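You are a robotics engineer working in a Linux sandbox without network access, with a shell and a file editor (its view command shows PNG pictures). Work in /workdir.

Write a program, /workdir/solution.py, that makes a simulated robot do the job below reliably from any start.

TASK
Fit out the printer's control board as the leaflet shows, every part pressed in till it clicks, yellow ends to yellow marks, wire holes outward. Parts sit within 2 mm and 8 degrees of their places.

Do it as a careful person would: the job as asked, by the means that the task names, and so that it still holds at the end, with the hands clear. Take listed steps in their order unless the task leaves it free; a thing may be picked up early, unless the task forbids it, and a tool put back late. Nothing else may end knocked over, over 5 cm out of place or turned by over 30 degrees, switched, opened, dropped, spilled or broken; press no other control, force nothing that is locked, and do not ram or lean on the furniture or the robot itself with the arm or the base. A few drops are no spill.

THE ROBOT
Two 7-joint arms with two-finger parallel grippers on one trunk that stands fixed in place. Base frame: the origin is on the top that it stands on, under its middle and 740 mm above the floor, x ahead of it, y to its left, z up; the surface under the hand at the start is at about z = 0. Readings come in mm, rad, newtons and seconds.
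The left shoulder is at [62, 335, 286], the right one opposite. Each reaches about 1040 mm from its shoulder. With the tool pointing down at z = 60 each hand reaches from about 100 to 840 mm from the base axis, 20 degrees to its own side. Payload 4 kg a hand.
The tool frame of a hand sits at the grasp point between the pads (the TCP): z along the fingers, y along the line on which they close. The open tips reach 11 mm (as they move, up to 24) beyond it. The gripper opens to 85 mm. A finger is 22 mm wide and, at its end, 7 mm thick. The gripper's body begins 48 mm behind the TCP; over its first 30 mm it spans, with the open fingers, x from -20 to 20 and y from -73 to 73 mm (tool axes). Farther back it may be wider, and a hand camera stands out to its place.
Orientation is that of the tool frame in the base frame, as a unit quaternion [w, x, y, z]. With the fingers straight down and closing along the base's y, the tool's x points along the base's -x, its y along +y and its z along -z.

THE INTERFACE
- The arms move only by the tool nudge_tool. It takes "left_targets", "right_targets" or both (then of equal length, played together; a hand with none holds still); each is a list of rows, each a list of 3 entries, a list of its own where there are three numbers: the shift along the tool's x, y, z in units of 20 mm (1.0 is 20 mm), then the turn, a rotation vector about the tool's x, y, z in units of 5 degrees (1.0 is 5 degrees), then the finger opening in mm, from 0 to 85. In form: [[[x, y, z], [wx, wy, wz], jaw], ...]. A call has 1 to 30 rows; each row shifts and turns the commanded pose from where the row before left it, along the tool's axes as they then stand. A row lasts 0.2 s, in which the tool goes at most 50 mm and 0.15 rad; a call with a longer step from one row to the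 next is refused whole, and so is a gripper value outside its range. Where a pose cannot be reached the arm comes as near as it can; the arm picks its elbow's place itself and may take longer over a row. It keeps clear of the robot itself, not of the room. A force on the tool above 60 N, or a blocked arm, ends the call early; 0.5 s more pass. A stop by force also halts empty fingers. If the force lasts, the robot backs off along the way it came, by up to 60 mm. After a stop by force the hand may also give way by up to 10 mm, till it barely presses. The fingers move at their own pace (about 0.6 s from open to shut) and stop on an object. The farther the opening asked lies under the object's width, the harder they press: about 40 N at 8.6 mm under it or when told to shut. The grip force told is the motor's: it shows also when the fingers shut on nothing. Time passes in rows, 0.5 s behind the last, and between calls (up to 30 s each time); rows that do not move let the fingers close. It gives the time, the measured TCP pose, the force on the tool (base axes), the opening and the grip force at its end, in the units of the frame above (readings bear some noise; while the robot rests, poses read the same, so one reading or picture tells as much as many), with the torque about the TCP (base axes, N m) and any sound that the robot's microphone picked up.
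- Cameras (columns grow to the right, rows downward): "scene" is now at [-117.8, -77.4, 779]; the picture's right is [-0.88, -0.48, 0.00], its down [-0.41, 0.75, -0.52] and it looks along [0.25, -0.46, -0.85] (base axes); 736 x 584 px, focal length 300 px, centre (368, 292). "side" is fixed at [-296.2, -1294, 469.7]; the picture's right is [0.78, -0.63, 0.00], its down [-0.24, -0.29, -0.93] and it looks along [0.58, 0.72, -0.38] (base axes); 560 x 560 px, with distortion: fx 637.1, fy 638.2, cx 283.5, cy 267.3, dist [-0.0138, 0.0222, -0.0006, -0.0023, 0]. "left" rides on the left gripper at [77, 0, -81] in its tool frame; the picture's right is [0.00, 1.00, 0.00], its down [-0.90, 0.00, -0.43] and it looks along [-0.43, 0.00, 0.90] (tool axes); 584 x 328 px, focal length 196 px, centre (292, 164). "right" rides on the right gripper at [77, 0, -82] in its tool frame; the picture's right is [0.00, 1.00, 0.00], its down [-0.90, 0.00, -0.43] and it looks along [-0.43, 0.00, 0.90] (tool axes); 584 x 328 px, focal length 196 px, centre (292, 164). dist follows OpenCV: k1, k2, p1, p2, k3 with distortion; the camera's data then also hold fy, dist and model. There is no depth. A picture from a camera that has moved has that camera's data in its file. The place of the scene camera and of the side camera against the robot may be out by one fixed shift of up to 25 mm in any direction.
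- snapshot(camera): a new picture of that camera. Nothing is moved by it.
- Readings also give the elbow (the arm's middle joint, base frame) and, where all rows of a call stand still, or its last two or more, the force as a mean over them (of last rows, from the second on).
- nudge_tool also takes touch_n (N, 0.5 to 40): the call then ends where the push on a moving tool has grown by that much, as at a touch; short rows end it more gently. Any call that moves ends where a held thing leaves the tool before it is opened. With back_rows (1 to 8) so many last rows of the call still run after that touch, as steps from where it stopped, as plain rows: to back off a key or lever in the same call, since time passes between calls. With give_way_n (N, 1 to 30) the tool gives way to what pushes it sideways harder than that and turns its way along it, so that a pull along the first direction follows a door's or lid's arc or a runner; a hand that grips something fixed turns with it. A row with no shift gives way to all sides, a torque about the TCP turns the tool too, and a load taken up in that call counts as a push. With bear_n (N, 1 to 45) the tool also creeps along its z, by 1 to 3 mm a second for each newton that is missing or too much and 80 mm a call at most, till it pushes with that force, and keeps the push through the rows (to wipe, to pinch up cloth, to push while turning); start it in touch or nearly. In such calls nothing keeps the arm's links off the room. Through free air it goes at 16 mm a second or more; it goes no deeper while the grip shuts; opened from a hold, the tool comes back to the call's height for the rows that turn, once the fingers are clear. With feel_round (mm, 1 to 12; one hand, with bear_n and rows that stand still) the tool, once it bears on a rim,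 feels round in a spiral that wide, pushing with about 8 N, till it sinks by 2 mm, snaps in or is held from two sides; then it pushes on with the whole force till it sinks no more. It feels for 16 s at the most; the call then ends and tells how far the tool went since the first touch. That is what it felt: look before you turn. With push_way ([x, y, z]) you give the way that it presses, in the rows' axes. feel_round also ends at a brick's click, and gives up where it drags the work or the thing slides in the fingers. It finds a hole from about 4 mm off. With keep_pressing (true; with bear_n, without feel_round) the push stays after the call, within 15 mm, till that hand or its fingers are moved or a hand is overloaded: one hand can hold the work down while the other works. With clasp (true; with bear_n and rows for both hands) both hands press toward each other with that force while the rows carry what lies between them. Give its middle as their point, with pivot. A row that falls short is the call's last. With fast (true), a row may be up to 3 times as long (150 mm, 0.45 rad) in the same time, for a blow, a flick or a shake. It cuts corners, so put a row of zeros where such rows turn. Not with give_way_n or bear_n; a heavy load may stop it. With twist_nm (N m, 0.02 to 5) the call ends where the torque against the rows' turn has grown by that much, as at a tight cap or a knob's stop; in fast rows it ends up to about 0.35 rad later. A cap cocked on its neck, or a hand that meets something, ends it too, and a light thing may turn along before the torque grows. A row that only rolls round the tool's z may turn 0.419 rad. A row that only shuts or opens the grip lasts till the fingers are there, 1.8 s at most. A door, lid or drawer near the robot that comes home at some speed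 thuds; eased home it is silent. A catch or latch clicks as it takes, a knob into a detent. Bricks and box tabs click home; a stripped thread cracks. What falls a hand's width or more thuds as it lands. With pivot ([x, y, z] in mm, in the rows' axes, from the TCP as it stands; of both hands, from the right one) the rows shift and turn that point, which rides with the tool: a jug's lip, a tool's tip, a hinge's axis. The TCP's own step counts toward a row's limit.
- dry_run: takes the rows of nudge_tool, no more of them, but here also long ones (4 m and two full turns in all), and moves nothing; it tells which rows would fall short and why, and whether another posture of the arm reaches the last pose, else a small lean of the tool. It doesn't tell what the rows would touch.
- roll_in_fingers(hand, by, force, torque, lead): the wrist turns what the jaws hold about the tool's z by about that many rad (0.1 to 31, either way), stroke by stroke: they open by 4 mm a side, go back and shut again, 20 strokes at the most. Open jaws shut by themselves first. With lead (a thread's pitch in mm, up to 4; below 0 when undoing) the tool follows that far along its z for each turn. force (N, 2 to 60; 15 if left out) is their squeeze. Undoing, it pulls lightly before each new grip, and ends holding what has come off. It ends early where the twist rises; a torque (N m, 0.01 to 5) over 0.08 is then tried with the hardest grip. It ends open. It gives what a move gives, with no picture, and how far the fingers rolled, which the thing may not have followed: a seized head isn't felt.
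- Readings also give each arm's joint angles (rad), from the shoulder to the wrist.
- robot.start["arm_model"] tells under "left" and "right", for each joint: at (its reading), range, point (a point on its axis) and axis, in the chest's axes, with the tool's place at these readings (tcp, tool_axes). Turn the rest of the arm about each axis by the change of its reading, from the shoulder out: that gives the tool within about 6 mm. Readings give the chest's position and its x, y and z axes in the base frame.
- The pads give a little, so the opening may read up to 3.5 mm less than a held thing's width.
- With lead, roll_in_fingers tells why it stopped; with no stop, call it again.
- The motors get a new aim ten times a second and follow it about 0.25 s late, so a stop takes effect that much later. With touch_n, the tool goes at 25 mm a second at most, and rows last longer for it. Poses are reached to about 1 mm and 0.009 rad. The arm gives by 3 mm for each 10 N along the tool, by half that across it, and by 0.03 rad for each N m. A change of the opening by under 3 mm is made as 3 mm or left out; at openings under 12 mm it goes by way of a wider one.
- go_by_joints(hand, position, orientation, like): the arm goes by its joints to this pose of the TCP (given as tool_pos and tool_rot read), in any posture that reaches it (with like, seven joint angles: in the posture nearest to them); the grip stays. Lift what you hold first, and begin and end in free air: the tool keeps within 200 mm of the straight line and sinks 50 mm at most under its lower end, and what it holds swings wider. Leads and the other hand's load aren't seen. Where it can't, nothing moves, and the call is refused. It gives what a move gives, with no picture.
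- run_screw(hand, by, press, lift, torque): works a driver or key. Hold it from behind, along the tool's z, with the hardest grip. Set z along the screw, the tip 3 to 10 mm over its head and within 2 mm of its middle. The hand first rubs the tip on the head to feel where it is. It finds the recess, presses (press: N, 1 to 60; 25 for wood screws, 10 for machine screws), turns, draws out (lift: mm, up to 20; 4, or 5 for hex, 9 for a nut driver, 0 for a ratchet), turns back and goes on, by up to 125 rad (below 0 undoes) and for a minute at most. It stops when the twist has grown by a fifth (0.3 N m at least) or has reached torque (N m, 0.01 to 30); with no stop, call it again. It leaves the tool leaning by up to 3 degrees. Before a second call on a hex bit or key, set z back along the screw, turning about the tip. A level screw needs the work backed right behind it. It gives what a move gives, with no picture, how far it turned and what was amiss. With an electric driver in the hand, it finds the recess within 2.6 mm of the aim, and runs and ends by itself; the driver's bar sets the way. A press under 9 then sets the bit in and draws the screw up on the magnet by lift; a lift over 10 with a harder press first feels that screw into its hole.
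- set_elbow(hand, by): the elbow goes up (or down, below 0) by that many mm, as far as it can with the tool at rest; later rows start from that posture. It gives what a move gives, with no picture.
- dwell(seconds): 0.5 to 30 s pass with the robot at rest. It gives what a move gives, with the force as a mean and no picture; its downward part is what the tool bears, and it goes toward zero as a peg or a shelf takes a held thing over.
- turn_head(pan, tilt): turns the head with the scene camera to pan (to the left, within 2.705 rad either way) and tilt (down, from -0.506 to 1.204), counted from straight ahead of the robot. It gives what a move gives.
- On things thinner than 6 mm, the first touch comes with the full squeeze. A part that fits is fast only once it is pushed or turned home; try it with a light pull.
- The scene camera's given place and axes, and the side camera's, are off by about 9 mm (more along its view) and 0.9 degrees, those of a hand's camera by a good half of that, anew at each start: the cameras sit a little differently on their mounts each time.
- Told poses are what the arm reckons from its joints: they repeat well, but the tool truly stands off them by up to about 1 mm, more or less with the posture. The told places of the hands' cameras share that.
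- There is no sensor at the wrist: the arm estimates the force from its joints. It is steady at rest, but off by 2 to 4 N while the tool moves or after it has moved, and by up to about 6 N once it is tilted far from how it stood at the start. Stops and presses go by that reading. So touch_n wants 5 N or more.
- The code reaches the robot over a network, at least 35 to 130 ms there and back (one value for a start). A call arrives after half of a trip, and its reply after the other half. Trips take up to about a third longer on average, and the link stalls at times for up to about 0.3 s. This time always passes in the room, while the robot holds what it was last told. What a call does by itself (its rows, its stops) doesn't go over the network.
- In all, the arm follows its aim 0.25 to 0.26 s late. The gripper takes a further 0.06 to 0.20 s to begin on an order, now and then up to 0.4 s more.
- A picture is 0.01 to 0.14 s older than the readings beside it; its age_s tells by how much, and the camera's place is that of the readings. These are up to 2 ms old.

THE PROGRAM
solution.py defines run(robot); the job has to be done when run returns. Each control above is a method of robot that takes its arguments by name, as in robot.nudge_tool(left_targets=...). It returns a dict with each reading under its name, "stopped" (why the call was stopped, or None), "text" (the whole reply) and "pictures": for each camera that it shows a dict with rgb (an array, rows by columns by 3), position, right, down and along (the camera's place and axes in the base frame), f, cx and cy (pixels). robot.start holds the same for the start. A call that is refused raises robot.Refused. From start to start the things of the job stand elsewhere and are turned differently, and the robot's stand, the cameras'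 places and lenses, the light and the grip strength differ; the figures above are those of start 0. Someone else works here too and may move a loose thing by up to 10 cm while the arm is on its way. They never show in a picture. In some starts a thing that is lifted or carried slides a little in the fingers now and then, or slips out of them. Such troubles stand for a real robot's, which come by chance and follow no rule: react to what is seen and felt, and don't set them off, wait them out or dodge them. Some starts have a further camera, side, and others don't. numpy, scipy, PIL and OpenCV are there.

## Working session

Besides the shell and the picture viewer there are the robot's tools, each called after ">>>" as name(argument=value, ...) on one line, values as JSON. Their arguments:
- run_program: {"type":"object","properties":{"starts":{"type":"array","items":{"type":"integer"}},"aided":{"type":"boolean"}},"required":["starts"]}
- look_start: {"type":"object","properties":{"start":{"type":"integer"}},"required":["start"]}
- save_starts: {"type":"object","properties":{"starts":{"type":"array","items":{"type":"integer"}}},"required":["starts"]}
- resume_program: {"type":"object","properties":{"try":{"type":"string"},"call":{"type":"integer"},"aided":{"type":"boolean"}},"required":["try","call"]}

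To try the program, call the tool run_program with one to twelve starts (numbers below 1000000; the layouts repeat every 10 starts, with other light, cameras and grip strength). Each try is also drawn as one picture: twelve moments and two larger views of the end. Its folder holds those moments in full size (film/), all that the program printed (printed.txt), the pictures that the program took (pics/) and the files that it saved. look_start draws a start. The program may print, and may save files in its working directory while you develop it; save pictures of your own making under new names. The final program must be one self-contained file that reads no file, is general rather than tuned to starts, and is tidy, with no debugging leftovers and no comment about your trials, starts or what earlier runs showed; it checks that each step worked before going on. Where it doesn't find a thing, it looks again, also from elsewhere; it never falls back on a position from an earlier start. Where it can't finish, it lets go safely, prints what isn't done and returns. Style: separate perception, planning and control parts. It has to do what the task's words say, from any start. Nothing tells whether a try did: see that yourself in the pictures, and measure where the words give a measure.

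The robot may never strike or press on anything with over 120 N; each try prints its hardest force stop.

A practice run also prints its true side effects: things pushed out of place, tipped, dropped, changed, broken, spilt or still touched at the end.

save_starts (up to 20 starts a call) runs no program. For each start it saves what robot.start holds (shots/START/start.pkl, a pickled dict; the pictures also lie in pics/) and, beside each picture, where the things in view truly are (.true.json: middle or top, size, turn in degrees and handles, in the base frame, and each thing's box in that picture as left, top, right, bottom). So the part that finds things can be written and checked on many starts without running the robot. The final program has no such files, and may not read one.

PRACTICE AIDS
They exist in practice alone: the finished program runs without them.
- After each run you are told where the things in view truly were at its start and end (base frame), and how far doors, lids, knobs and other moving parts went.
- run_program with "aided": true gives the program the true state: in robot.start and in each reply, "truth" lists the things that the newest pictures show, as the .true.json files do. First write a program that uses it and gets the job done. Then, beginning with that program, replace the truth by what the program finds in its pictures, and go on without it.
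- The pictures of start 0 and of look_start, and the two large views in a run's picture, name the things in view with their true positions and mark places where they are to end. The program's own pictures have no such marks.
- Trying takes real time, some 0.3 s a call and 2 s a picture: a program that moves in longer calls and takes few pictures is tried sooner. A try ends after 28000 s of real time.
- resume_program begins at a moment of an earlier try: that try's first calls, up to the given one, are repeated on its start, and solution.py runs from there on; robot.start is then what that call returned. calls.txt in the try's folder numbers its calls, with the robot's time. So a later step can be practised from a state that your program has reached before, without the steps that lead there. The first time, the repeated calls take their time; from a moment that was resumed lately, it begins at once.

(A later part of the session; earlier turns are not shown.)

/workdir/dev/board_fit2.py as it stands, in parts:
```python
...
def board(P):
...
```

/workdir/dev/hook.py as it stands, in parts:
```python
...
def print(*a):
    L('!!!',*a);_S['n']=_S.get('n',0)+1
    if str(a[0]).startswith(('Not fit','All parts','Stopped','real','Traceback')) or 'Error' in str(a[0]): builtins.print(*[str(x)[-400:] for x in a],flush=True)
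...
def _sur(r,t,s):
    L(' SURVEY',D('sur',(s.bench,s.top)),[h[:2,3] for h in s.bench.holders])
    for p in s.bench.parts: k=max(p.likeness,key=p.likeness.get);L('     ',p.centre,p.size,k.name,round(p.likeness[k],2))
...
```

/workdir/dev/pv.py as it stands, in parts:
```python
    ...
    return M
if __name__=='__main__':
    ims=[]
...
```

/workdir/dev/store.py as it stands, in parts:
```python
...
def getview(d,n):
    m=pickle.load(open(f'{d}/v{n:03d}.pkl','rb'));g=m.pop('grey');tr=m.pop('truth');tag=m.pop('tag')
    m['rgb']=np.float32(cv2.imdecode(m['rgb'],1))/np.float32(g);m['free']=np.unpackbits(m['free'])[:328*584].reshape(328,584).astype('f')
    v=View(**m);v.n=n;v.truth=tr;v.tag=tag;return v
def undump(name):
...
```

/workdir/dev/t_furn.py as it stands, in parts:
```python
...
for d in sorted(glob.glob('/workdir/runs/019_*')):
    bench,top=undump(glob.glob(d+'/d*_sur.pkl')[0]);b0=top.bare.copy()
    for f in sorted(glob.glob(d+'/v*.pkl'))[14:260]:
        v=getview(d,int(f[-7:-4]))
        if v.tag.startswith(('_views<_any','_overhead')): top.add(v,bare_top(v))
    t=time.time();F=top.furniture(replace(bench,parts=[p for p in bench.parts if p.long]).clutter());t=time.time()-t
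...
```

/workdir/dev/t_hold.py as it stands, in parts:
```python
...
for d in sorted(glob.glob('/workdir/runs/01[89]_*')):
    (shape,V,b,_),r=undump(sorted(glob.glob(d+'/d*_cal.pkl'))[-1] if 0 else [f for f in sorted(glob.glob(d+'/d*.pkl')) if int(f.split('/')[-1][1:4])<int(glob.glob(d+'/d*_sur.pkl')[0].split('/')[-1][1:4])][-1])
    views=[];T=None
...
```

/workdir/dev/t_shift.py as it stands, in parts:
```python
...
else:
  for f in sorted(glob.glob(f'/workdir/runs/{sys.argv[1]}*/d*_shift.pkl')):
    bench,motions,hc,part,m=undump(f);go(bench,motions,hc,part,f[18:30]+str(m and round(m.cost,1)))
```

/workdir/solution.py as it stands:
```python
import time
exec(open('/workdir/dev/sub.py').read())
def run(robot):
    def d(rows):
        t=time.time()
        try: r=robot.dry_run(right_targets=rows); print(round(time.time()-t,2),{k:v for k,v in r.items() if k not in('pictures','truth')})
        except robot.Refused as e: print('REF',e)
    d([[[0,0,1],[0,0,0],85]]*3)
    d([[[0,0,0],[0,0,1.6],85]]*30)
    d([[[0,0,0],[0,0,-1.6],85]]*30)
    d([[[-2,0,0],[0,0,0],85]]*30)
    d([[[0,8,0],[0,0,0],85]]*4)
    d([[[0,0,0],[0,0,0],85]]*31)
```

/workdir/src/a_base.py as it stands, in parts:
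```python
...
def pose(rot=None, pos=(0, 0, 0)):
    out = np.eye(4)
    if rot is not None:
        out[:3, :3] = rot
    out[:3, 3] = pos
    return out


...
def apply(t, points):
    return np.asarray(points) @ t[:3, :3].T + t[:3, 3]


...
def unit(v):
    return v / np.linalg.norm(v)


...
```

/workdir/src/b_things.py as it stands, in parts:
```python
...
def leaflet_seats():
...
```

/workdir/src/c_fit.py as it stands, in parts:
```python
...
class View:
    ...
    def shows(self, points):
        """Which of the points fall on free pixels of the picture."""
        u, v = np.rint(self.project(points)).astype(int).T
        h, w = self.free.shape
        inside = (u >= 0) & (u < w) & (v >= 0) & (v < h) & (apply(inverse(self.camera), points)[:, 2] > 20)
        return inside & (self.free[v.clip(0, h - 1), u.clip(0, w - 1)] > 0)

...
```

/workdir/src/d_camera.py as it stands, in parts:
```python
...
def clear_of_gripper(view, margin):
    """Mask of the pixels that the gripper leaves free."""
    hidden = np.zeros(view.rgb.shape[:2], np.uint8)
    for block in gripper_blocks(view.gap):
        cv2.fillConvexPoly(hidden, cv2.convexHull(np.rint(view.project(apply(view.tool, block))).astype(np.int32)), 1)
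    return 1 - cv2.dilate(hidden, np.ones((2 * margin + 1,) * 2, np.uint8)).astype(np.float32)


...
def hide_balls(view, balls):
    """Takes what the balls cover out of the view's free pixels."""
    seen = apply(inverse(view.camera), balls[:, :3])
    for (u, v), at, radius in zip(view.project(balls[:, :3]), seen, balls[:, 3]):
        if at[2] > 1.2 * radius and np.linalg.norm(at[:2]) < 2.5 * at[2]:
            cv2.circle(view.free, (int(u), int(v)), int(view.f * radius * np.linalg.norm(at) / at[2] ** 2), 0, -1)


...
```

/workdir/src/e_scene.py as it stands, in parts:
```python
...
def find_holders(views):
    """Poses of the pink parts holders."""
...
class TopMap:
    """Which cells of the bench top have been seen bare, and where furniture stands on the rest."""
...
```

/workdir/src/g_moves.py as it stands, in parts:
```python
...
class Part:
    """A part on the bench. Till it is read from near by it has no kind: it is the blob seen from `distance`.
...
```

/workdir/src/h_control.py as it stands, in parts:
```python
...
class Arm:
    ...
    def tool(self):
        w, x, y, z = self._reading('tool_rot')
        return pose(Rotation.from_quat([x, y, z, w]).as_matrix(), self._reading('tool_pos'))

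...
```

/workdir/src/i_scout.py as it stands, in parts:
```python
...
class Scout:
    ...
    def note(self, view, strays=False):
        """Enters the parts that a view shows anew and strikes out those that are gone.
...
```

View /workdir/pics/m.png

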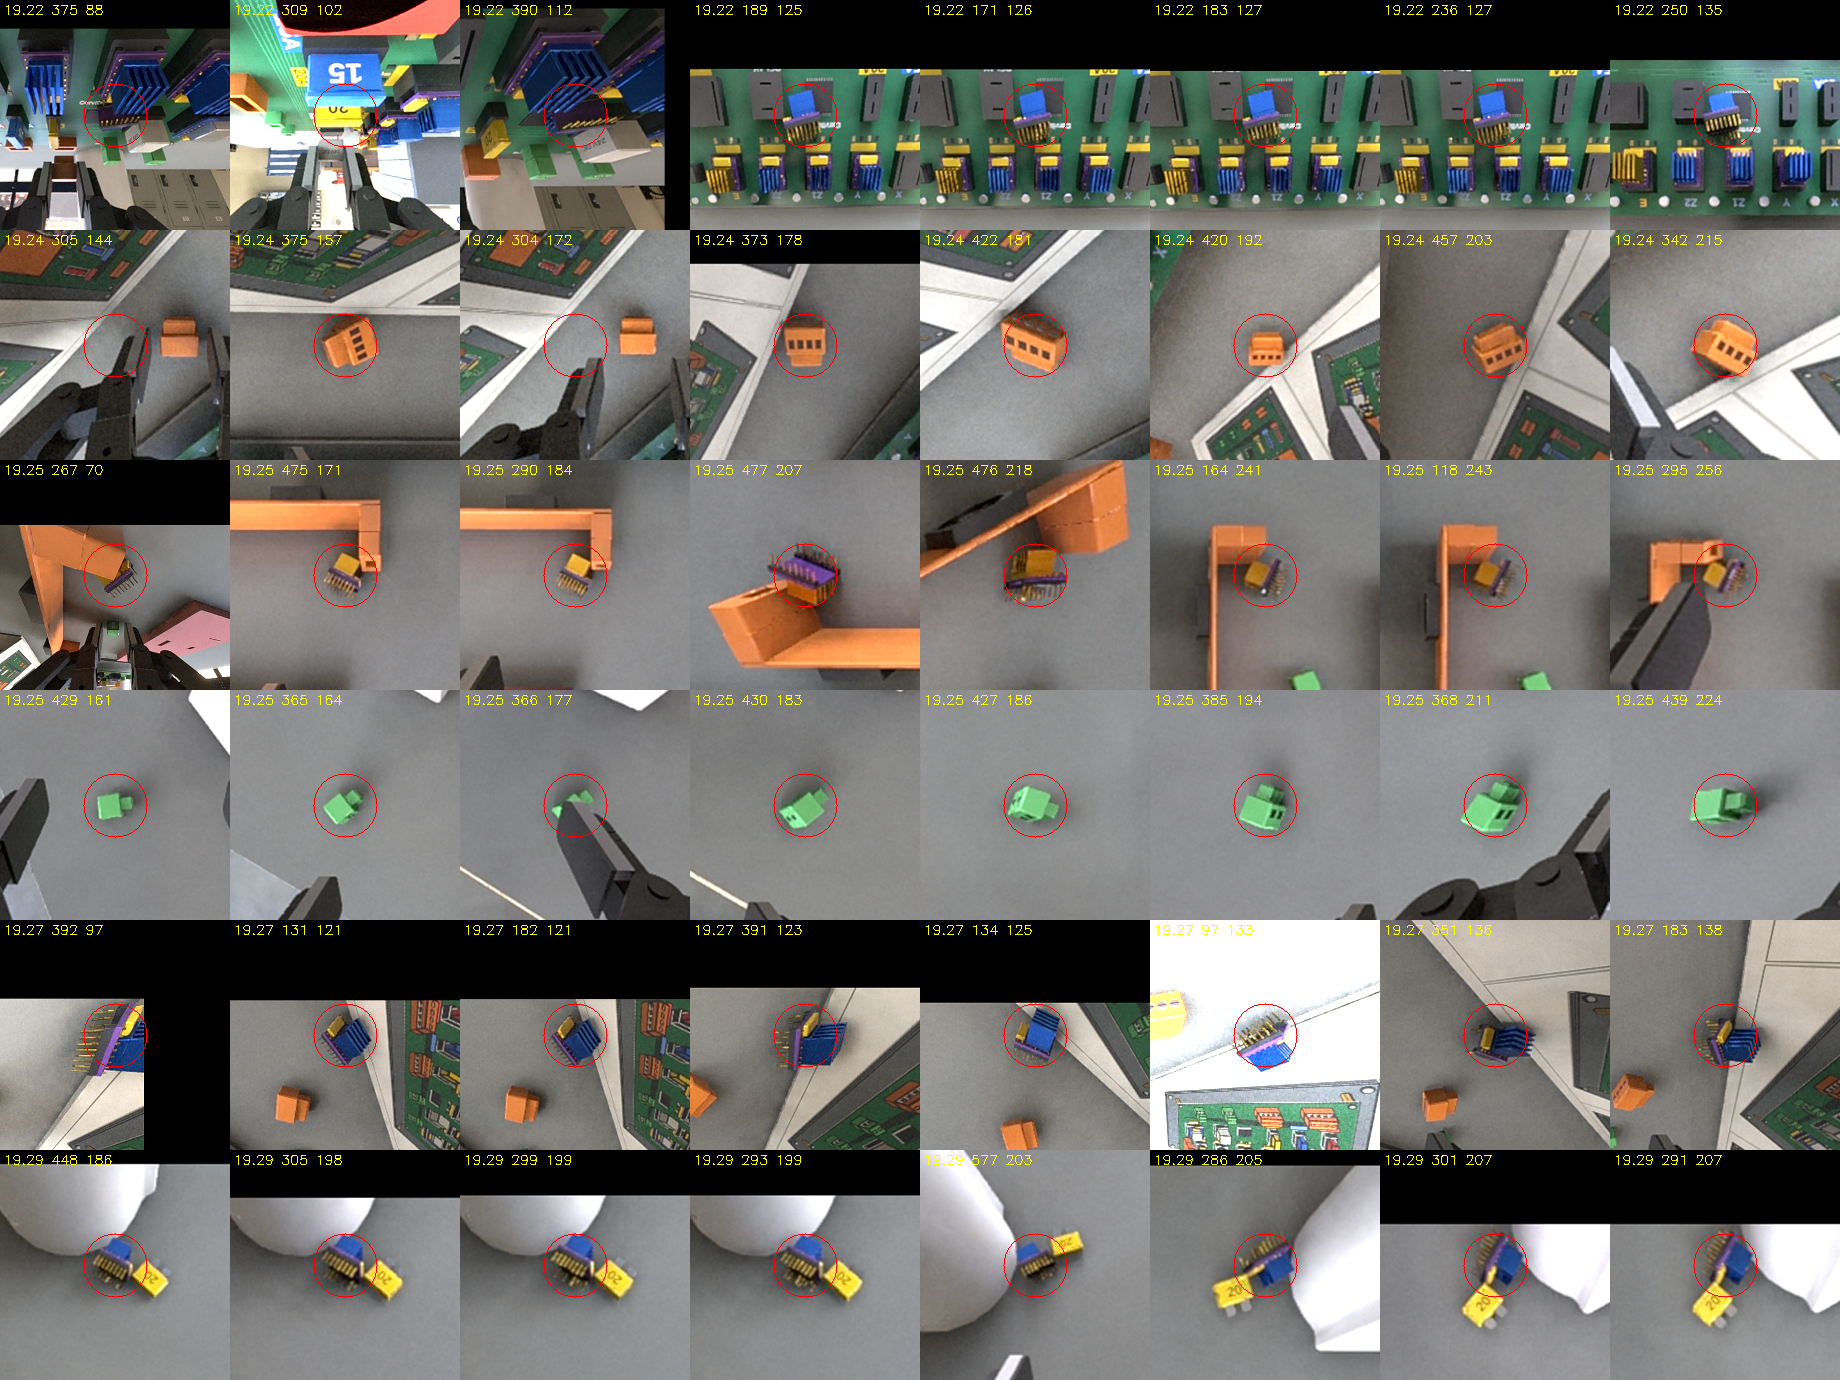

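```bash
cd /workdir/dev; cat > t_blob.py <<'E'
# t_blob.py RUNGLOB step : recall and ghosts of the blob finder
from load import *
import sys,collections
SEATS=leaflet_seats()
class Fake(Scout):
    def __init__(s,bench,top): s.bench,s.top,s.middle,s.lost_at=bench,TopMap(),bench.board[1,3],[]
def setup(d):
    bench,top=undump(glob.glob(d+'/d*_sur.pkl')[0]);V=[getview(d,i) for i in range(1,16)]
    r=undump(sorted(glob.glob(d+'/d*_cal.pkl'))[0])[1]
    bench.holders=find_holders([replace(v,camera=v.tool@r[0],blur=r[2]) for v in V if v.tag.startswith('_over')]);return bench,top
def state(bench,T,seen):
    loose=[]
    for t in T:
        if 'holder' in t['name']: continue
        c=np.array(t['centre']);s=min(SEATS,key=lambda s:np.linalg.norm(apply(bench.board@s.pose,s.kind.middle)-c))
        if np.linalg.norm(apply(bench.board@s.pose,s.kind.middle)-c)<4: seen.add(s)
        else: loose.append((t['name'],c))
    bench.parts=[Part(bench.board@s.pose,kind=s.kind,seat=s) for s in SEATS if s in seen];return loose
if __name__=='__main__':
  step=int(sys.argv[2]);tot=np.zeros(4)
  for d in sorted(glob.glob(f'/workdir/runs/{sys.argv[1]}')):
    bench,top=setup(d);S=Fake(bench,top);seen=set();hit=collections.defaultdict(list);ghost=collections.defaultdict(list);n=0;G={h:[] for h in HANDS}
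    for f in sorted(glob.glob(d+'/v*.pkl'))[14:]:
        m=pickle.load(open(f,'rb'));loose=state(bench,m['truth'],seen);G[m['hand']].append(m['grey'])
        if not m['tag'].startswith(('_views<_any','_over')): continue
        n+=1
        if n%step: continue
        v=getview(d,int(f[-7:-4]));u=np.median(G[m['hand']],0);k=(m['grey']/u).mean()
        if k<.7: v.rgb*=np.float32(m['grey']/u)
        v.free=clear_of_gripper(v,3);col=lambda y:[(62,y,z,47) for z in range(0,150,21)]+[(62,y,z,58) for z in (185,235,286)]
        hide_balls(v,np.vstack([col(335),col(-335),HEAD_POST]).astype(float))
        B=S.note(v,True);eye=v.camera[:3,3]
        def off(b,c): return np.linalg.norm(np.cross(b.pose[:3,3]-c,unit(b.pose[:3,3]-eye)))
        for name,c in loose:
            if 'bridge' not in name and v.shows(c+np.array([(0,0,0),(9,0,0),(-9,0,0),(0,9,0),(0,-9,0)])).all() and unit(eye-c)[2]>.6 and np.linalg.norm(eye-c)<380:
                hit[name[:6],tuple((c[:2]//10*10).astype(int).tolist())].append(any(off(b,c)<14 and b.size[1]<75 for b in B))
        for b in B:
            if not any(off(b,c)<(110 if 'bridge' in name else 22) for name,c in loose):
                ghost[tuple((b.pose[:3,3]//40*40).astype(int)[:2].tolist())+('B'*int(b.pose[2,3]>20),'ROYGBPW'[b.hues.argmax()])].append(v.n)
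    h=sum(hit.values(),[]);g=[sum(len(x) for k,x in ghost.items() if (k[2]=='B')==b) for b in (0,1)];tot+=(sum(h),len(h),*g)
    print(d[-2:],f'{sum(h)}/{len(h)} ghosts',g,'views',n//step,' '.join(f'{k[0]}{k[1]}{sum(x)}/{len(x)}' for k,x in hit.items() if np.mean(x)<.6 and len(x)>2))
    print('     ',' '.join(f'{k[0]},{k[1]}{k[2]}{k[3]}:{len(x)}@{x[0]}' for k,x in sorted(ghost.items(),key=lambda e:-len(e[1]))[:7]))
  print(tot)
E
time python3 t_blob.py '019_*' 3
```

```text
20 29/30 ghosts [1, 5] views 21 
      200,-560BG:1@89 0,-320W:1@152 200,-600BG:1@196 280,-440BO:1@207 240,-480BO:1@207 280,-560BO:1@207
21 59/62 ghosts [3, 18] views 42 
      160,-560BG:4@30 160,-640BG:2@39 160,-520BG:2@74 200,-560BG:2@77 240,-480BG:2@166 200,-440BG:1@74 160,-440BG:1@74
22 145/158 ghosts [4, 70] views 87 steppe(430, -230)1/5
      200,-240BG:14@37 200,-280BG:13@37 240,-240BG:10@83 280,-240BG:7@103 240,-200BG:6@175 280,-200BG:4@83 200,-200BG:4@145
23 31/32 ghosts [2, 22] views 23 
      0,-320W:2@88 280,-120BG:2@131 200,-120BG:2@153 280,-240BO:2@231 160,-120BO:1@25 240,-200BB:1@131 240,-160BB:1@131
24 71/85 ghosts [10, 94] views 107 wide t(380, -160)0/14
      200,-120BG:15@62 200,-240BG:12@131 240,-120BG:12@131 200,-160BG:10@82 200,-280BG:7@131 280,-120BG:6@164 200,-200BG:5@167
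25 89/110 ghosts [15, 81] views 121 extrud(290, -870)0/8 narrow(-80, -350)0/11
      160,-600BG:11@104 160,-560BG:10@104 160,-480BG:10@104 160,-640BG:7@104 120,-640BG:6@110 160,-520BG:5@104 160,-440BG:5@137
26 40/42 ghosts [1, 18] views 23 
      160,-560BG:3@91 160,-600BG:3@91 200,-560BG:2@56 160,-640BG:2@94 80,-560BW:1@26 200,-520BG:1@56 200,-480BG:1@56
27 134/152 ghosts [6, 59] views 101 steppe(450, -110)0/15
      200,-200BG:6@87 200,-120BG:6@142 200,-240BG:5@87 240,-240BG:5@139 240,-120BG:4@142 400,-360W:3@42 280,-240BB:3@70
28 47/49 ghosts [0, 7] views 22 
      240,-200BB:2@185 200,-160BG:1@74 240,-200BG:1@92 280,-120BG:1@139 280,-320BG:1@142 200,-120BG:1@172
29 193/204 ghosts [14, 213] views 158 
      200,-200BG:25@184 280,-120BG:21@59 200,-240BG:20@169 240,-120BG:18@59 200,-280BG:16@95 200,-120BG:14@220 240,-160BG:11@59
[838. 924.  56. 587.]
real	2m37.332s
user	2m7.452s
sys	0m5.710s
```

```bash
cd /workdir; ls; wc -l src/*; cat build.sh; cat dev/hook.py; cat dev/extra.py
```

```text
__pycache__
build.sh
dev
kin0.py
listtruth.py
mont.py
pics
runs
shots
solution.py
src
start0
    94 src/a_base.py
   115 src/b_shapes.py
   198 src/b_things.py
   243 src/c_fit.py
    80 src/d_camera.py
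   226 src/e_scene.py
   348 src/e_things.py
   433 src/f_plan.py
   124 src/g_grasp.py
   413 src/g_moves.py
   101 src/g_views.py
   249 src/h_control.py
   304 src/i_scout.py
   348 src/j_work.py
  3276 total
#!/bin/bash
# build.sh [dev]
cd /workdir; cat src/*.py > solution.py
if [ "$1" = dev ]; then echo -e "\n\nexec(open('/workdir/dev/hook.py').read())" >> solution.py; fi
python3 -m py_compile solution.py && wc -l solution.py
import time,sys,traceback,builtins,resource
exec(open('/workdir/dev/store.py').read())
np.set_printoptions(precision=1,suppress=True,linewidth=200)
_F=open('log.txt','w');_T0=time.time();_S={'v':0,'d':0,'calls':0,'truth':None,'t':0}
DEG=np.r_[1,1,1,57.3,57.3,57.3]
def L(*a): builtins.print(*a,file=_F,flush=True)
def print(*a):
    L('!!!',*a);_S['n']=_S.get('n',0)+1
    if str(a[0]).startswith(('Not fit','All parts','Stopped','real','Traceback')) or 'Error' in str(a[0]): builtins.print(*[str(x)[-400:] for x in a],flush=True)
def D(name,o):
    _S['d']+=1;n=f'd{_S["d"]:03d}_{name}';dump(n+'.pkl',o);return n
def _vn(v):
    e=_RGB.get(id(v.rgb));return e[0] if e else -1
def _who():
    f=sys._getframe(2);o=[]
    while f and len(o)<2:
        n=f.f_code.co_name
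        if n not in('g','look','_look','run_rows','follow','line','_call','w','_go_by_joints','_travel','go','_go'): o.append(n)
        f=f.f_back
    return '<'.join(o)
def _truth(p):
    if not _S['truth']: return ''
    t=min(_S['truth'],key=lambda t:np.linalg.norm(np.array(t['centre'])-p));return f"TRUE {t['name']} d{np.array(t['centre'])-p} yaw{t.get('yaw')} tilt{t.get('tilt')}"
class _Robot:
    def __init__(s,r): s.r=r;s.start=r.start;s.Refused=r.Refused
    def __getattr__(s,name):
        def g(**kw):
            _S['calls']+=1
            try: r=getattr(s.r,name)(**kw)
            except s.r.Refused as e: L('    REFUSED',name,str(e)[:200]);raise
            if name=='snapshot': _S['truth']=r.get('truth');_S['pic']=r['pictures'][kw['camera']]['rgb'];return r
            h=kw.get('hand') or ('left' if 'left_targets' in kw else 'right');rows=kw.get(h+'_targets',[]);_S['t']=r['t']
            opt={k:v for k,v in kw.items() if k in('touch_n','bear_n','feel_round')}
            odd={k:v for k,v in r.items() if k not in('pictures','text','truth','t','stopped','stops so far') and not k.startswith(('left','right','chest','head'))}
            L(f'    #{_S["calls"]} {r["t"]:.0f} {name[:2]}{len(rows) or ""} {h[0]}',np.array(r[h+'_tool_pos']),'F',np.array(r[h+'_wrist_force']),'g',r[h+'_finger_gap'],opt or '',r['stopped'] or '',odd or '',_who())
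            return r
        return g
def wrap(owner,name,after):
    f=owner[name] if isinstance(owner,dict) else getattr(owner,name)
    def w(*a,**k):
        t=time.process_time();r=f(*a,**k);after(r,time.process_time()-t,*a,**k);return r
    if isinstance(owner,dict): owner[name]=w
    else: setattr(owner,name,w)
def _look(v,t,arm,balls):
    _S['v']+=1;_RGB[id(v.rgb)]=(_S['v'],weakref.ref(v.rgb));tag=_who()
    pickle.dump({**v.__dict__,'rgb':cv2.imencode('.png',_S['pic'])[1],'grey':arm.camera.grey,'free':np.packbits(v.free>0),'truth':_S['truth'],'tag':tag},open(f'v{_S["v"]:03d}.pkl','wb'))
    L(f'   view {_S["v"]} {tag}')
wrap(Arm,'look',_look)
G=globals()
wrap(G,'calibrate',lambda r,t,*a:L('  CAL',D('cal',(a,r)),untwist(inverse(CAMERA_MOUNT)@r[0])*DEG,'board',untwist(r[1])*DEG,r[2],f'{t:.1f}s'))
def _rec(R,t,blobs,kinds,levels,leaning,scenery):
    c=apply(R[0].pose,R[0].kind.middle)
    L('  REC',D('rec',((blobs,kinds,levels,leaning,scenery),R)),[_vn(b.view) for b in blobs],'lean'*leaning,c,'up',R[0].pose[2,:3],[(r.kind.name[:8],round(float(r.explained),2),round(r.cost)) for r in R],f'{t:.1f}s',_truth(c))
wrap(G,'recognise',_rec)
def _con(r,t,kind,at,v,scenery):
    c=apply(r.pose,kind.middle);L('  CONF',D('conf',((kind,at,v,scenery),r)),_vn(v),c-apply(at,kind.middle),f'{apart(at,r.pose)[1]:.1f}deg expl {r.explained:.2f}',_truth(c))
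wrap(G,'confirm',_con)
def _hand(r,t,kind,handle,held,v):
    d=np.r_[apply(r.pose,kind.middle)-apply(held,kind.middle),untwist(r.pose@inverse(held))[3:]]*DEG
    L('  HAND',D('hand',((kind,handle,held,v),r)),_vn(v),d,f'expl {r.explained:.2f} {t:.1f}s',_truth(apply(v.tool@held,kind.middle)))
wrap(G,'read_in_hand',_hand)
def _seat(r,t,kind,goal,V,scenery):
    p,O=r;L('  SEAT',D('seat',((kind,goal,V,scenery),r)),kind.name[:8],[_vn(v) for v in V],f'expl {p.explained:.2f}',[(*np.round(apart(goal@shift(kind.middle),o.pose@shift(kind.middle)),1).tolist(),round(float(o.cost/p.cost),2)) for o in O],f'{t:.1f}s',_truth(apply(goal,kind.middle)))
wrap(G,'read_in_seat',_seat)
wrap(G,'hole_evidence',lambda r,t,k,at,v:L('   HOLES',_vn(v),round(r,2)))
wrap(G,'locate_board',lambda r,t,s,b,v,p:L('  BOARD',_vn(v),untwist(inverse(b@shift(p))@r@shift(p))*DEG,f'{t:.1f}s'))
def _mv(m,t,P):
    n=D('plan',(P.bench,P.motions,P.hand_costs,P.part,P.seat,m))
    if m is None: return L(' MOVE none',n,P.kind.name,P.part.centre,f'{t:.1f}s')
    L(' MOVE',n,P.seat.label,P.kind.name,P.part.centre,m.hand,f'h{P.kind.handles.index(m.grasp.handle)} tilt {tilt_of(m.start@m.grasp.tool):.0f}>{tilt_of(m.end@m.grasp.tool):.0f} cost {m.cost:.1f}',np.array(m.grasp.margins),'SEAT' if m.seat else m.end[:2,3],f'{t:.1f}s','pad',apply(inverse(m.grasp.tool),m.grasp.handle.middle))
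wrap(MovePlanner,'next_move',_mv);wrap(MovePlanner,'move_aside',_mv)
def _plan(r,t,m,tool,q,goal):
    if r is None: L('  NOWAY',D('way',(m,tool,q,goal)),f'{t:.1f}s')
wrap(Motion,'plan',_plan)
def _sur(r,t,s):
    L(' SURVEY',D('sur',(s.bench,s.top)),[h[:2,3] for h in s.bench.holders])
    for p in s.bench.parts: k=max(p.likeness,key=p.likeness.get);L('     ',p.centre,p.size,k.name,round(p.likeness[k],2))
wrap(Scout,'survey',_sur)
wrap(Scout,'lose',lambda r,t,s,p:L('  LOST',p.centre))
_press=Arm.press
def press(s,*a,**k):
    t0=s.tool;r=_press(s,*a,**k);L('  PRESS',s.tool[:3,3]-t0[:3,3],f'{apart(t0,s.tool)[1]:.1f}deg',r.get('heard'),r['stopped']);return r
Arm.press=press
if os.path.exists('/workdir/dev/extra.py'): exec(open('/workdir/dev/extra.py').read())
_run=run
def run(robot):
    try: _run(_Robot(robot))
    except Exception: print(traceback.format_exc()[-900:])
    print(f'real {_S.get("n",1)-1} troubles {time.time()-_T0:.0f}s cpu {time.process_time():.0f}s sim {_S["t"]:.0f}s views {_S["v"]} calls {_S["calls"]} mem {resource.getrusage(0).ru_maxrss//1024}')
wrap(FineHandling,'_offset',lambda r,t,s,g:L('   depth',np.round(r[1],1),'at',untwist(inverse(g)@s.arm.tool@s.held)*DEG))
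_rel=Handling._release
def _r(s,o,about=None):
    if about is not None: L('   final',untwist(inverse(about)@s.arm.tool@s.held)*DEG,'open',o)
    _rel(s,o,about)
Handling._release=_r
wrap(G,'way_up',lambda r,t,*a:len(r)>1 and L('   WAYUP',r[0],f'{t:.1f}s'))
def _sh(m,t,P):
    n=D('shift',(P.bench,P.motions,P.hand_costs,P.part,m))
    if m is None: return L(' MOVE rough none',n,P.part.name,P.part.centre,f'{t:.1f}s')
    L(' MOVE rough',n,P.part.name,P.part.centre,m.hand,f'tilt {tilt_of(m.start@m.grasp.tool):.0f} w {m.grasp.handle.width:.1f} cost {m.cost:.1f}',m.end[:2,3],f'{t:.1f}s',_truth(P.part.centre))
wrap(ShiftPlanner,'next_move',_sh)
LIMIT=3300
_nm=Job._next_move
def _n(s,seat):
    if time.time()-_T0>LIMIT: raise RuntimeError('time limit')
    if s.spent[seat]>13: s.spent[seat]=99
    try: _nm(s,seat)
    except (ValueError,cv2.error): print(traceback.format_exc()[-900:]);raise
Job._next_move=_n
_gj=Arm._go_by_joints
def _g(s,q):
    q0=s.joints;n=_S['calls'];r=_gj(s,q)
    if _S['calls']>n+1 or np.abs(s.joints-q).max()>0.45: L('    JOINTS',s.hand,'refused' if _S['calls']>n+1 else 'other',q0.round(2).tolist(),q.round(2).tolist(),s.joints.round(2).tolist(),s.gap)
    return r
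Arm._go_by_joints=_g
```

```bash
cd /workdir; cat src/i_scout.py
```

```text
# ======================================================================================
# Control: looking over the bench
# ======================================================================================

STRIP = 200.0


class Scout:
    """Leads the hand cameras over the bench and keeps the account of what lies there."""

    def __init__(self, crew, bench, head_picture):
        self.crew, self.bench, self.top = crew, bench, TopMap()
        eye, along = np.array(head_picture['position']), np.array(head_picture['along'])
        self.middle = float(np.clip(eye[1] - along[1] * eye[2] / min(along[2], -0.3), -700, 700))
        self.main = 'right' if self.middle < 0 else 'left'
        self.lost_at, self.blind = [], set()

    def survey(self):
        """Finds the board, the holders, the furniture and the parts that show from above."""
        hand, bench, strips = self.main, self.bench, {}
        self.crew.arms[hand].open_to(85)
        ways = np.sign(self.middle - self.crew.arms[hand].tool[1, 3]) * np.array([-2, -1, 0, 1, 2, 3, 4, 5, -3, -4, -5])
        for count, y in enumerate(self.middle + STRIP * ways):
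            strips[y] = self._overhead(hand, 240, y, 330) if abs(y) < 1050 else None
            if count >= 4 and strips[y] or count == 4:
                bench.board = find_board([view for view in strips.values() if view])
                if bench.board is not None:
                    break
        else:
            raise Trouble('the board was not found')
        self.middle = bench.board[1, 3]
        for y in np.r_[min(strips) - STRIP * np.arange(1, 4), max(strips) + STRIP * np.arange(1, 4)]:
            if abs(y - self.middle) < WORK_SPAN + 40:
                strips[y] = self._overhead(hand, 240, y, 330)
        if not self.calibrate(hand):
            raise Trouble(f'the {hand} camera could not be brought over the board')
        views = [self.crew.arms[hand].camera.revised(view) for view in strips.values() if view]
        bench.holders, bench.furniture = find_holders(views), Solids()
        for view in views:
            self.top.add_survey(view)
            self.note(view)
        self._outline_furniture()
        bench.parts = [part for part in bench.parts if self._in_work_area(part.centre)]

    def _outline_furniture(self):
        self.bench.furniture = self.top.furniture(replace(self.bench, parts=[part for part in self.bench.parts if part.long]).clutter())

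    def calibrate(self, hand):
        """Finds out, from views of the board, how a hand's camera sits on its mount. Tells whether that is known."""
        bench, camera = self.bench, self.crew.arms[hand].camera
        if camera.calibrated or hand in self.blind:
            return camera.calibrated
        first = not self.crew.arms[other_hand(hand)].camera.calibrated
        views = list(itertools.islice(self._views(hand, bench.board[:3, 3], 175, WIDE_RAYS, by_turn=True), 6))
        if len(views) < 2:
            self.blind.add(hand)
            return False
        for _ in range(4):
            before = camera.mount
            camera.mount, board, camera.blur = calibrate(bench.board_shape(), views, bench.board, 20 if first else 1)
            bench.board = board if first else bench.board
            views = [camera.revised(view) for view in views]
            if max(apart(before, camera.mount)) < 1:
                break
        camera.calibrated = True
        return True

    def _overhead(self, hand, x, y, height):
        arm = self.crew.arms[hand]
        for tool in itertools.islice(overhead_poses(self.crew.motion(hand, True), arm.camera.mount, arm.tool, x, y, height), 3):
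            with contextlib.suppress(NoWay):
                self.crew.go(hand, tool)
                return self.crew.look(hand)
        return None

    def _views(self, hand, target, depth, rays, part=None, by_turn=False):
        """Views of a point from ever new sides; of a part whose pose is known, toward its telling side."""
        arm = self.crew.arms[hand]
        arm.open_to(85)
        vantages = Vantages(self.crew.motion(hand, True), arm.camera.mount,
                            self.bench.clutter(part) + self.bench.furniture, target, depth, rays)
        for _ in range(14):
            facing = part.pose[:3, 0 if part.kind in TERMINALS else 2] if part and part.kind else None
            tool = vantages.next(arm.tool, by_turn, facing)
            if tool is None:
                return
            try:
                self.crew.go(hand, tool)
            except NoWay:
                vantages.taken.pop()
            else:
                yield self.crew.look(hand)

    def _any_views(self, target, depth, rays, part=None):
        """Views by the main hand, and where that has none by the other."""
        for hand in (self.main, other_hand(self.main)):
            if self.calibrate(hand):
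                yield from self._views(hand, target, depth, rays, part)

    def _in_work_area(self, point):
        return (OPEN_ZONE[0] - 30 < point[0] < 560 and abs(point[1] - self.middle) < WORK_SPAN + 40
                and self.bench.furniture.clearance(np.r_[point, 0])[()] > -5)

    def _trued_up(self, view, point):
        place = apply(inverse(self.bench.board), point) * (1, 1, 0)
        return trued_up(view, self.bench.board_shape(), self.bench.board, place)

    def note(self, view, strays=False):
        """Enters the parts that a view shows anew and strikes out those that are gone.

        Gives the view's blobs; with `strays` also those on the board, which are not entered.
        """
        bench, bare = self.bench, bare_top(view)
        self.top.add(view, bare)
        bench.spots = self.top.spots(self.middle)
        eye = view.camera[:3, 3]
        blobs = find_blobs(view, bare, bench.holders, bench.board_shape(), bench.board, strays)
        blobs = [blob for blob in blobs if self._in_work_area(blob.pose[:3, 3]) and unit(eye - blob.pose[:3, 3])[2] > 0.5]
        plain = bare | is_pink(view.rgb)
        for part in bench.loose():
            corners = part.solids().corners()
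            mask = cover(view, corners)
            own = [blob for blob in blobs if blob.share_in(mask) > 0.3]
            if not own and view.shows(corners.reshape(-1, 3)).all() and plain[mask].mean() > 0.95:
                self.lose(part)
                continue
            nearest = min(own, key=lambda blob: np.linalg.norm(blob.pose[:3, 3] - part.centre), default=None)
            if nearest and not part.kind and not part.checked and nearest.whole and nearest.distance < part.distance - 20:
                part.take(nearest)
        self._enter([blob for blob in blobs if blob.pose[2, 3] < BOARD_HEIGHT], view)
        return blobs

    def _enter(self, blobs, view):
        known = cover(view, [corners for part in self.bench.loose() for corners in part.solids().corners()], 3)
        self.bench.parts += [Part().take(blob) for blob in blobs if blob.share_in(known) < 0.3]

    def lose(self, part):
        if part in self.bench.parts:
            self.bench.parts.remove(part)
            self.lost_at.append(part.centre)

    def inspect(self, part):
        """Reads the kind and pose of a part, and of those close to it, from near by."""
        part.forget()
        bench, seen, part.checked = self.bench, [], False
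        stray = bench.beside_board(part.centre, 0) and not part.long
        rays = WIDE_RAYS + ((-0.45, -0.35), (0.45, -0.35)) if part.long else NEAR_RAYS
        for view in self._any_views(part.centre, 165 if part.long else 105, rays, part):
            seen.append(self.note(self._trued_up(view, part.centre) if stray else view, stray))
            if part not in bench.parts:
                return
            if len(seen) in (3, 5, 7) and (self._read(part, seen) or len(seen) == (7 if part.kind else 5)):
                break
        else:
            self._read(part, seen)
        part.checked = True
        self._outline_furniture()
        if part.kind is None and (part.centre[2] > BOARD_HEIGHT or len(self._blobs_of(part, seen)) < 2):
            bench.parts.remove(part)
        for other in bench.loose():
            if other in bench.parts and not other.kind and not other.checked and other.solids().clearance(np.r_[part.centre, 0], 99)[()] < 45:
                other.checked = self._read(other, seen)

    @staticmethod
    def _blobs_of(part, seen):
        def off(blob):
            sight = unit(blob.pose[:3, 3] - blob.view.camera[:3, 3])
            return np.linalg.norm(np.cross(blob.pose[:3, 3] - part.centre, sight))
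        nearest = [min(blobs, key=off) for blobs in seen if blobs]
        return sorted((blob for blob in nearest if off(blob) < (70 if part.long else 18)), key=lambda blob: not blob.whole)

    def _read(self, part, seen):
        """Sets the part's kind and pose if the views allow; tells whether they leave no doubt."""
        bench, blobs = self.bench, self._blobs_of(part, seen)
        if len(blobs) < 2:
            return False
        likeness = {kind: np.mean([blob.likeness(kind) for blob in blobs]) for kind in KINDS}
        small = [kind for kind in KINDS if kind is not BRIDGE]
        kinds = [kind for kind in small if likeness[kind] > max(0.4, max(map(likeness.get, small)) - 0.25)]
        if likeness[BRIDGE] > 0.4 and max(blob.size[1] for blob in blobs) > LONGEST_SMALL_PART:
            kinds = [BRIDGE]
        if not kinds:
            return False
        leaning = bool(bench.clutter(part).clearance(np.r_[crossing(blobs), 0])[()] < 15) and not part.long
        levels = [0.0] + [HOLDER.high[0, 2], BOARD_HEIGHT + PLATE.high[0, 2], BOARD_HEIGHT] * leaning
        readings = recognise(blobs, kinds, levels, leaning, bench.scenery(part))
        if readings[0].explained < GOOD_READING and not leaning and not part.long:
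            readings = sorted(readings + recognise(blobs, kinds, levels, True, bench.scenery(part)), key=lambda reading: reading.cost)
        best = readings[0]
        if best.explained < FAIR_READING:
            return False
        part.kind, part.pose, part.likeness = best.kind, best.pose, likeness
        alike, sure = [best.pose], best.explained > GOOD_READING and len(blobs) > 2
        if best.kind in TERMINALS:
            alike.append(best.pose @ turn(EZ, 180))
            evidence = sum(hole_evidence(best.kind, best.pose, blob.view) for blob in blobs)
            part.pose, sure = alike[evidence < 0], sure and abs(evidence) > 0.8
        rivals = [r for r in readings if r.kind is not best.kind or not any(same_pose(best.kind, r.pose, at) for at in alike)]
        part.sure = sure and all(r.cost > 1.04 * best.cost for r in rivals)
        bench.parts = [other for other in bench.parts if other is part or other.seat or not part.fills_place_of(other)]
        return part.sure

    def find(self, kind):
        """A loose part of this kind whose pose is known; failing that, an unread one that looks like it."""
        searches = self._searches(kind)
        for _ in range(90):
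            ready = [part for part in self.bench.loose() if part.checked and part.kind is kind]
            likely = [part for part in self.bench.loose() if not part.checked and (
                part.kind is kind if part.kind else part.likeness[kind] > max(0.45, max(part.likeness.values()) - 0.2))]
            unread = [part for part in self.bench.loose() if not part.kind and not part.long
                      and part.likeness[kind] > max(0.75, max(part.likeness.values()) - 0.1)
                      and sum(move is None or move.rough for move in part.failures) < 3]
            least = min((len(part.failures) for part in likely), default=np.inf)
            if any(len(part.failures) <= least + 1 for part in ready):
                return min(reversed(ready), key=lambda part: len(part.failures))
            if likely:
                self.inspect(max(likely, key=lambda part: part.likeness[kind] - len(part.failures)))
            elif unread:
                return unread[0]
            elif not next(searches, False):
                break
        raise NotFound(f'no {kind.name} was found')

    def _searches(self, kind):
        """Ever wider looks for a part that is missing."""
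        while self.lost_at:
            point = np.r_[self.lost_at.pop()[:2], 10]
            for view in itertools.islice(self._any_views(point, 220, WIDE_RAYS), 2):
                self.note(view)
                yield True
            if self.bench.beside_board(point, 40):
                yield from self._search_board(kind)
        yield from self._search_gaps()
        for part in self.bench.loose():
            part.distance = np.inf
        for y in self.middle + 150 * np.array([0, -1, -2, -3, 1, 2, 3]):
            view = self._overhead(self.main, 220, y, 250)
            if view:
                self.note(view)
                yield True
        yield from self._search_board(kind)
        yield from self._search_edges()
        for part in sorted(self.bench.loose(), key=lambda part: -part.likeness[kind] - 0.5 * (part.kind is None))[:4]:
            self.inspect(part)
            yield True

    def _search_gaps(self):
        """Looks where the top has not been seen bare."""
        tried = [arm.chain.column[0] for arm in self.crew.arms.values()] + [HEAD_POST[0]]
        for _ in range(10):
            cells = self.top.unexplained(self.middle, self.bench.clutter() + self.bench.furniture)
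            cells = cells[ball_gaps(np.c_[cells, np.zeros(len(cells))][:, None], np.array(tried)) > 8]
            if not len(cells):
                return
            tried.append(np.r_[cells[np.abs(cells[:, 1] - self.middle).argmin()], 30])
            for view in itertools.islice(self._any_views(tried[-1][:3], 190, WIDE_RAYS), 1):
                self.note(view)
                yield True

    def _search_board(self, kind):
        """Looks for a part that lies on the board."""
        for y in (-50, 50):
            middle = apply(self.bench.board, (0, y, 0))
            for view in itertools.islice(self._any_views(middle, 150, WIDE_RAYS), 2):
                view = self._trued_up(view, middle)
                self._enter([blob for blob in self.note(view, True) if blob.likeness(kind) > 0.65], view)
                yield True

    def _search_edges(self):
        """Looks round the board from near by."""
        for x, y in ((-85, -70), (-85, 70), (0, 120), (85, 70), (85, -70), (0, -120)):
            target = apply(self.bench.board, (x, y, 8 - BOARD_HEIGHT))
            for view in itertools.islice(self._any_views(target, 140, WIDE_RAYS), 2):
                self.note(view)
                yield True

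    def check_seats(self, parts):
        """Looks whether these parts sit rightly in their seats; one that doesn't counts as loose again."""
        middle = np.mean([part.centre for part in parts], axis=0)
        spread = max(np.linalg.norm(part.centre - middle) + part.kind.body.radius for part in parts)
        views = list(itertools.islice(self._any_views(middle, 95 + 0.7 * spread, WIDE_RAYS, parts[0]), 2))
        for part in parts:
            part.checked = True
            if not self._sits(part, views):
                near = itertools.islice(self._any_views(part.centre, 165 if part.long else 100, NEAR_RAYS, part), 3)
                if not self._sits(part, list(near), True):
                    print(f'{part.seat.label}: the {part.kind.name} does not sit rightly')
                    part.forget()

    def _sits(self, part, views, if_unclear=False):
        views = [self._trued_up(view, part.centre) for view in views if view.shows(part.centre[None]).all()]
        if not views:
            return if_unclear
        planned, others = read_in_seat(part.kind, part.pose, views, self.bench.scenery(part))
        off = [r for r in others if not same_pose(part.kind, r.pose, part.pose, 1.8, 7)]
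        if part.kind in TERMINALS:
            off = [r for r in off if r.pose[:3, 0] @ part.pose[:3, 0] > 0]
            if sum(hole_evidence(part.kind, part.pose, view) for view in views) < (-0.8 if if_unclear else 0.5):
                return False
        if if_unclear:
            return planned.explained > 0.15 and all(r.cost > 0.8 * planned.cost for r in off)
        return planned.explained > FAIR_READING and all(r.cost > 0.92 * planned.cost for r in off)
```

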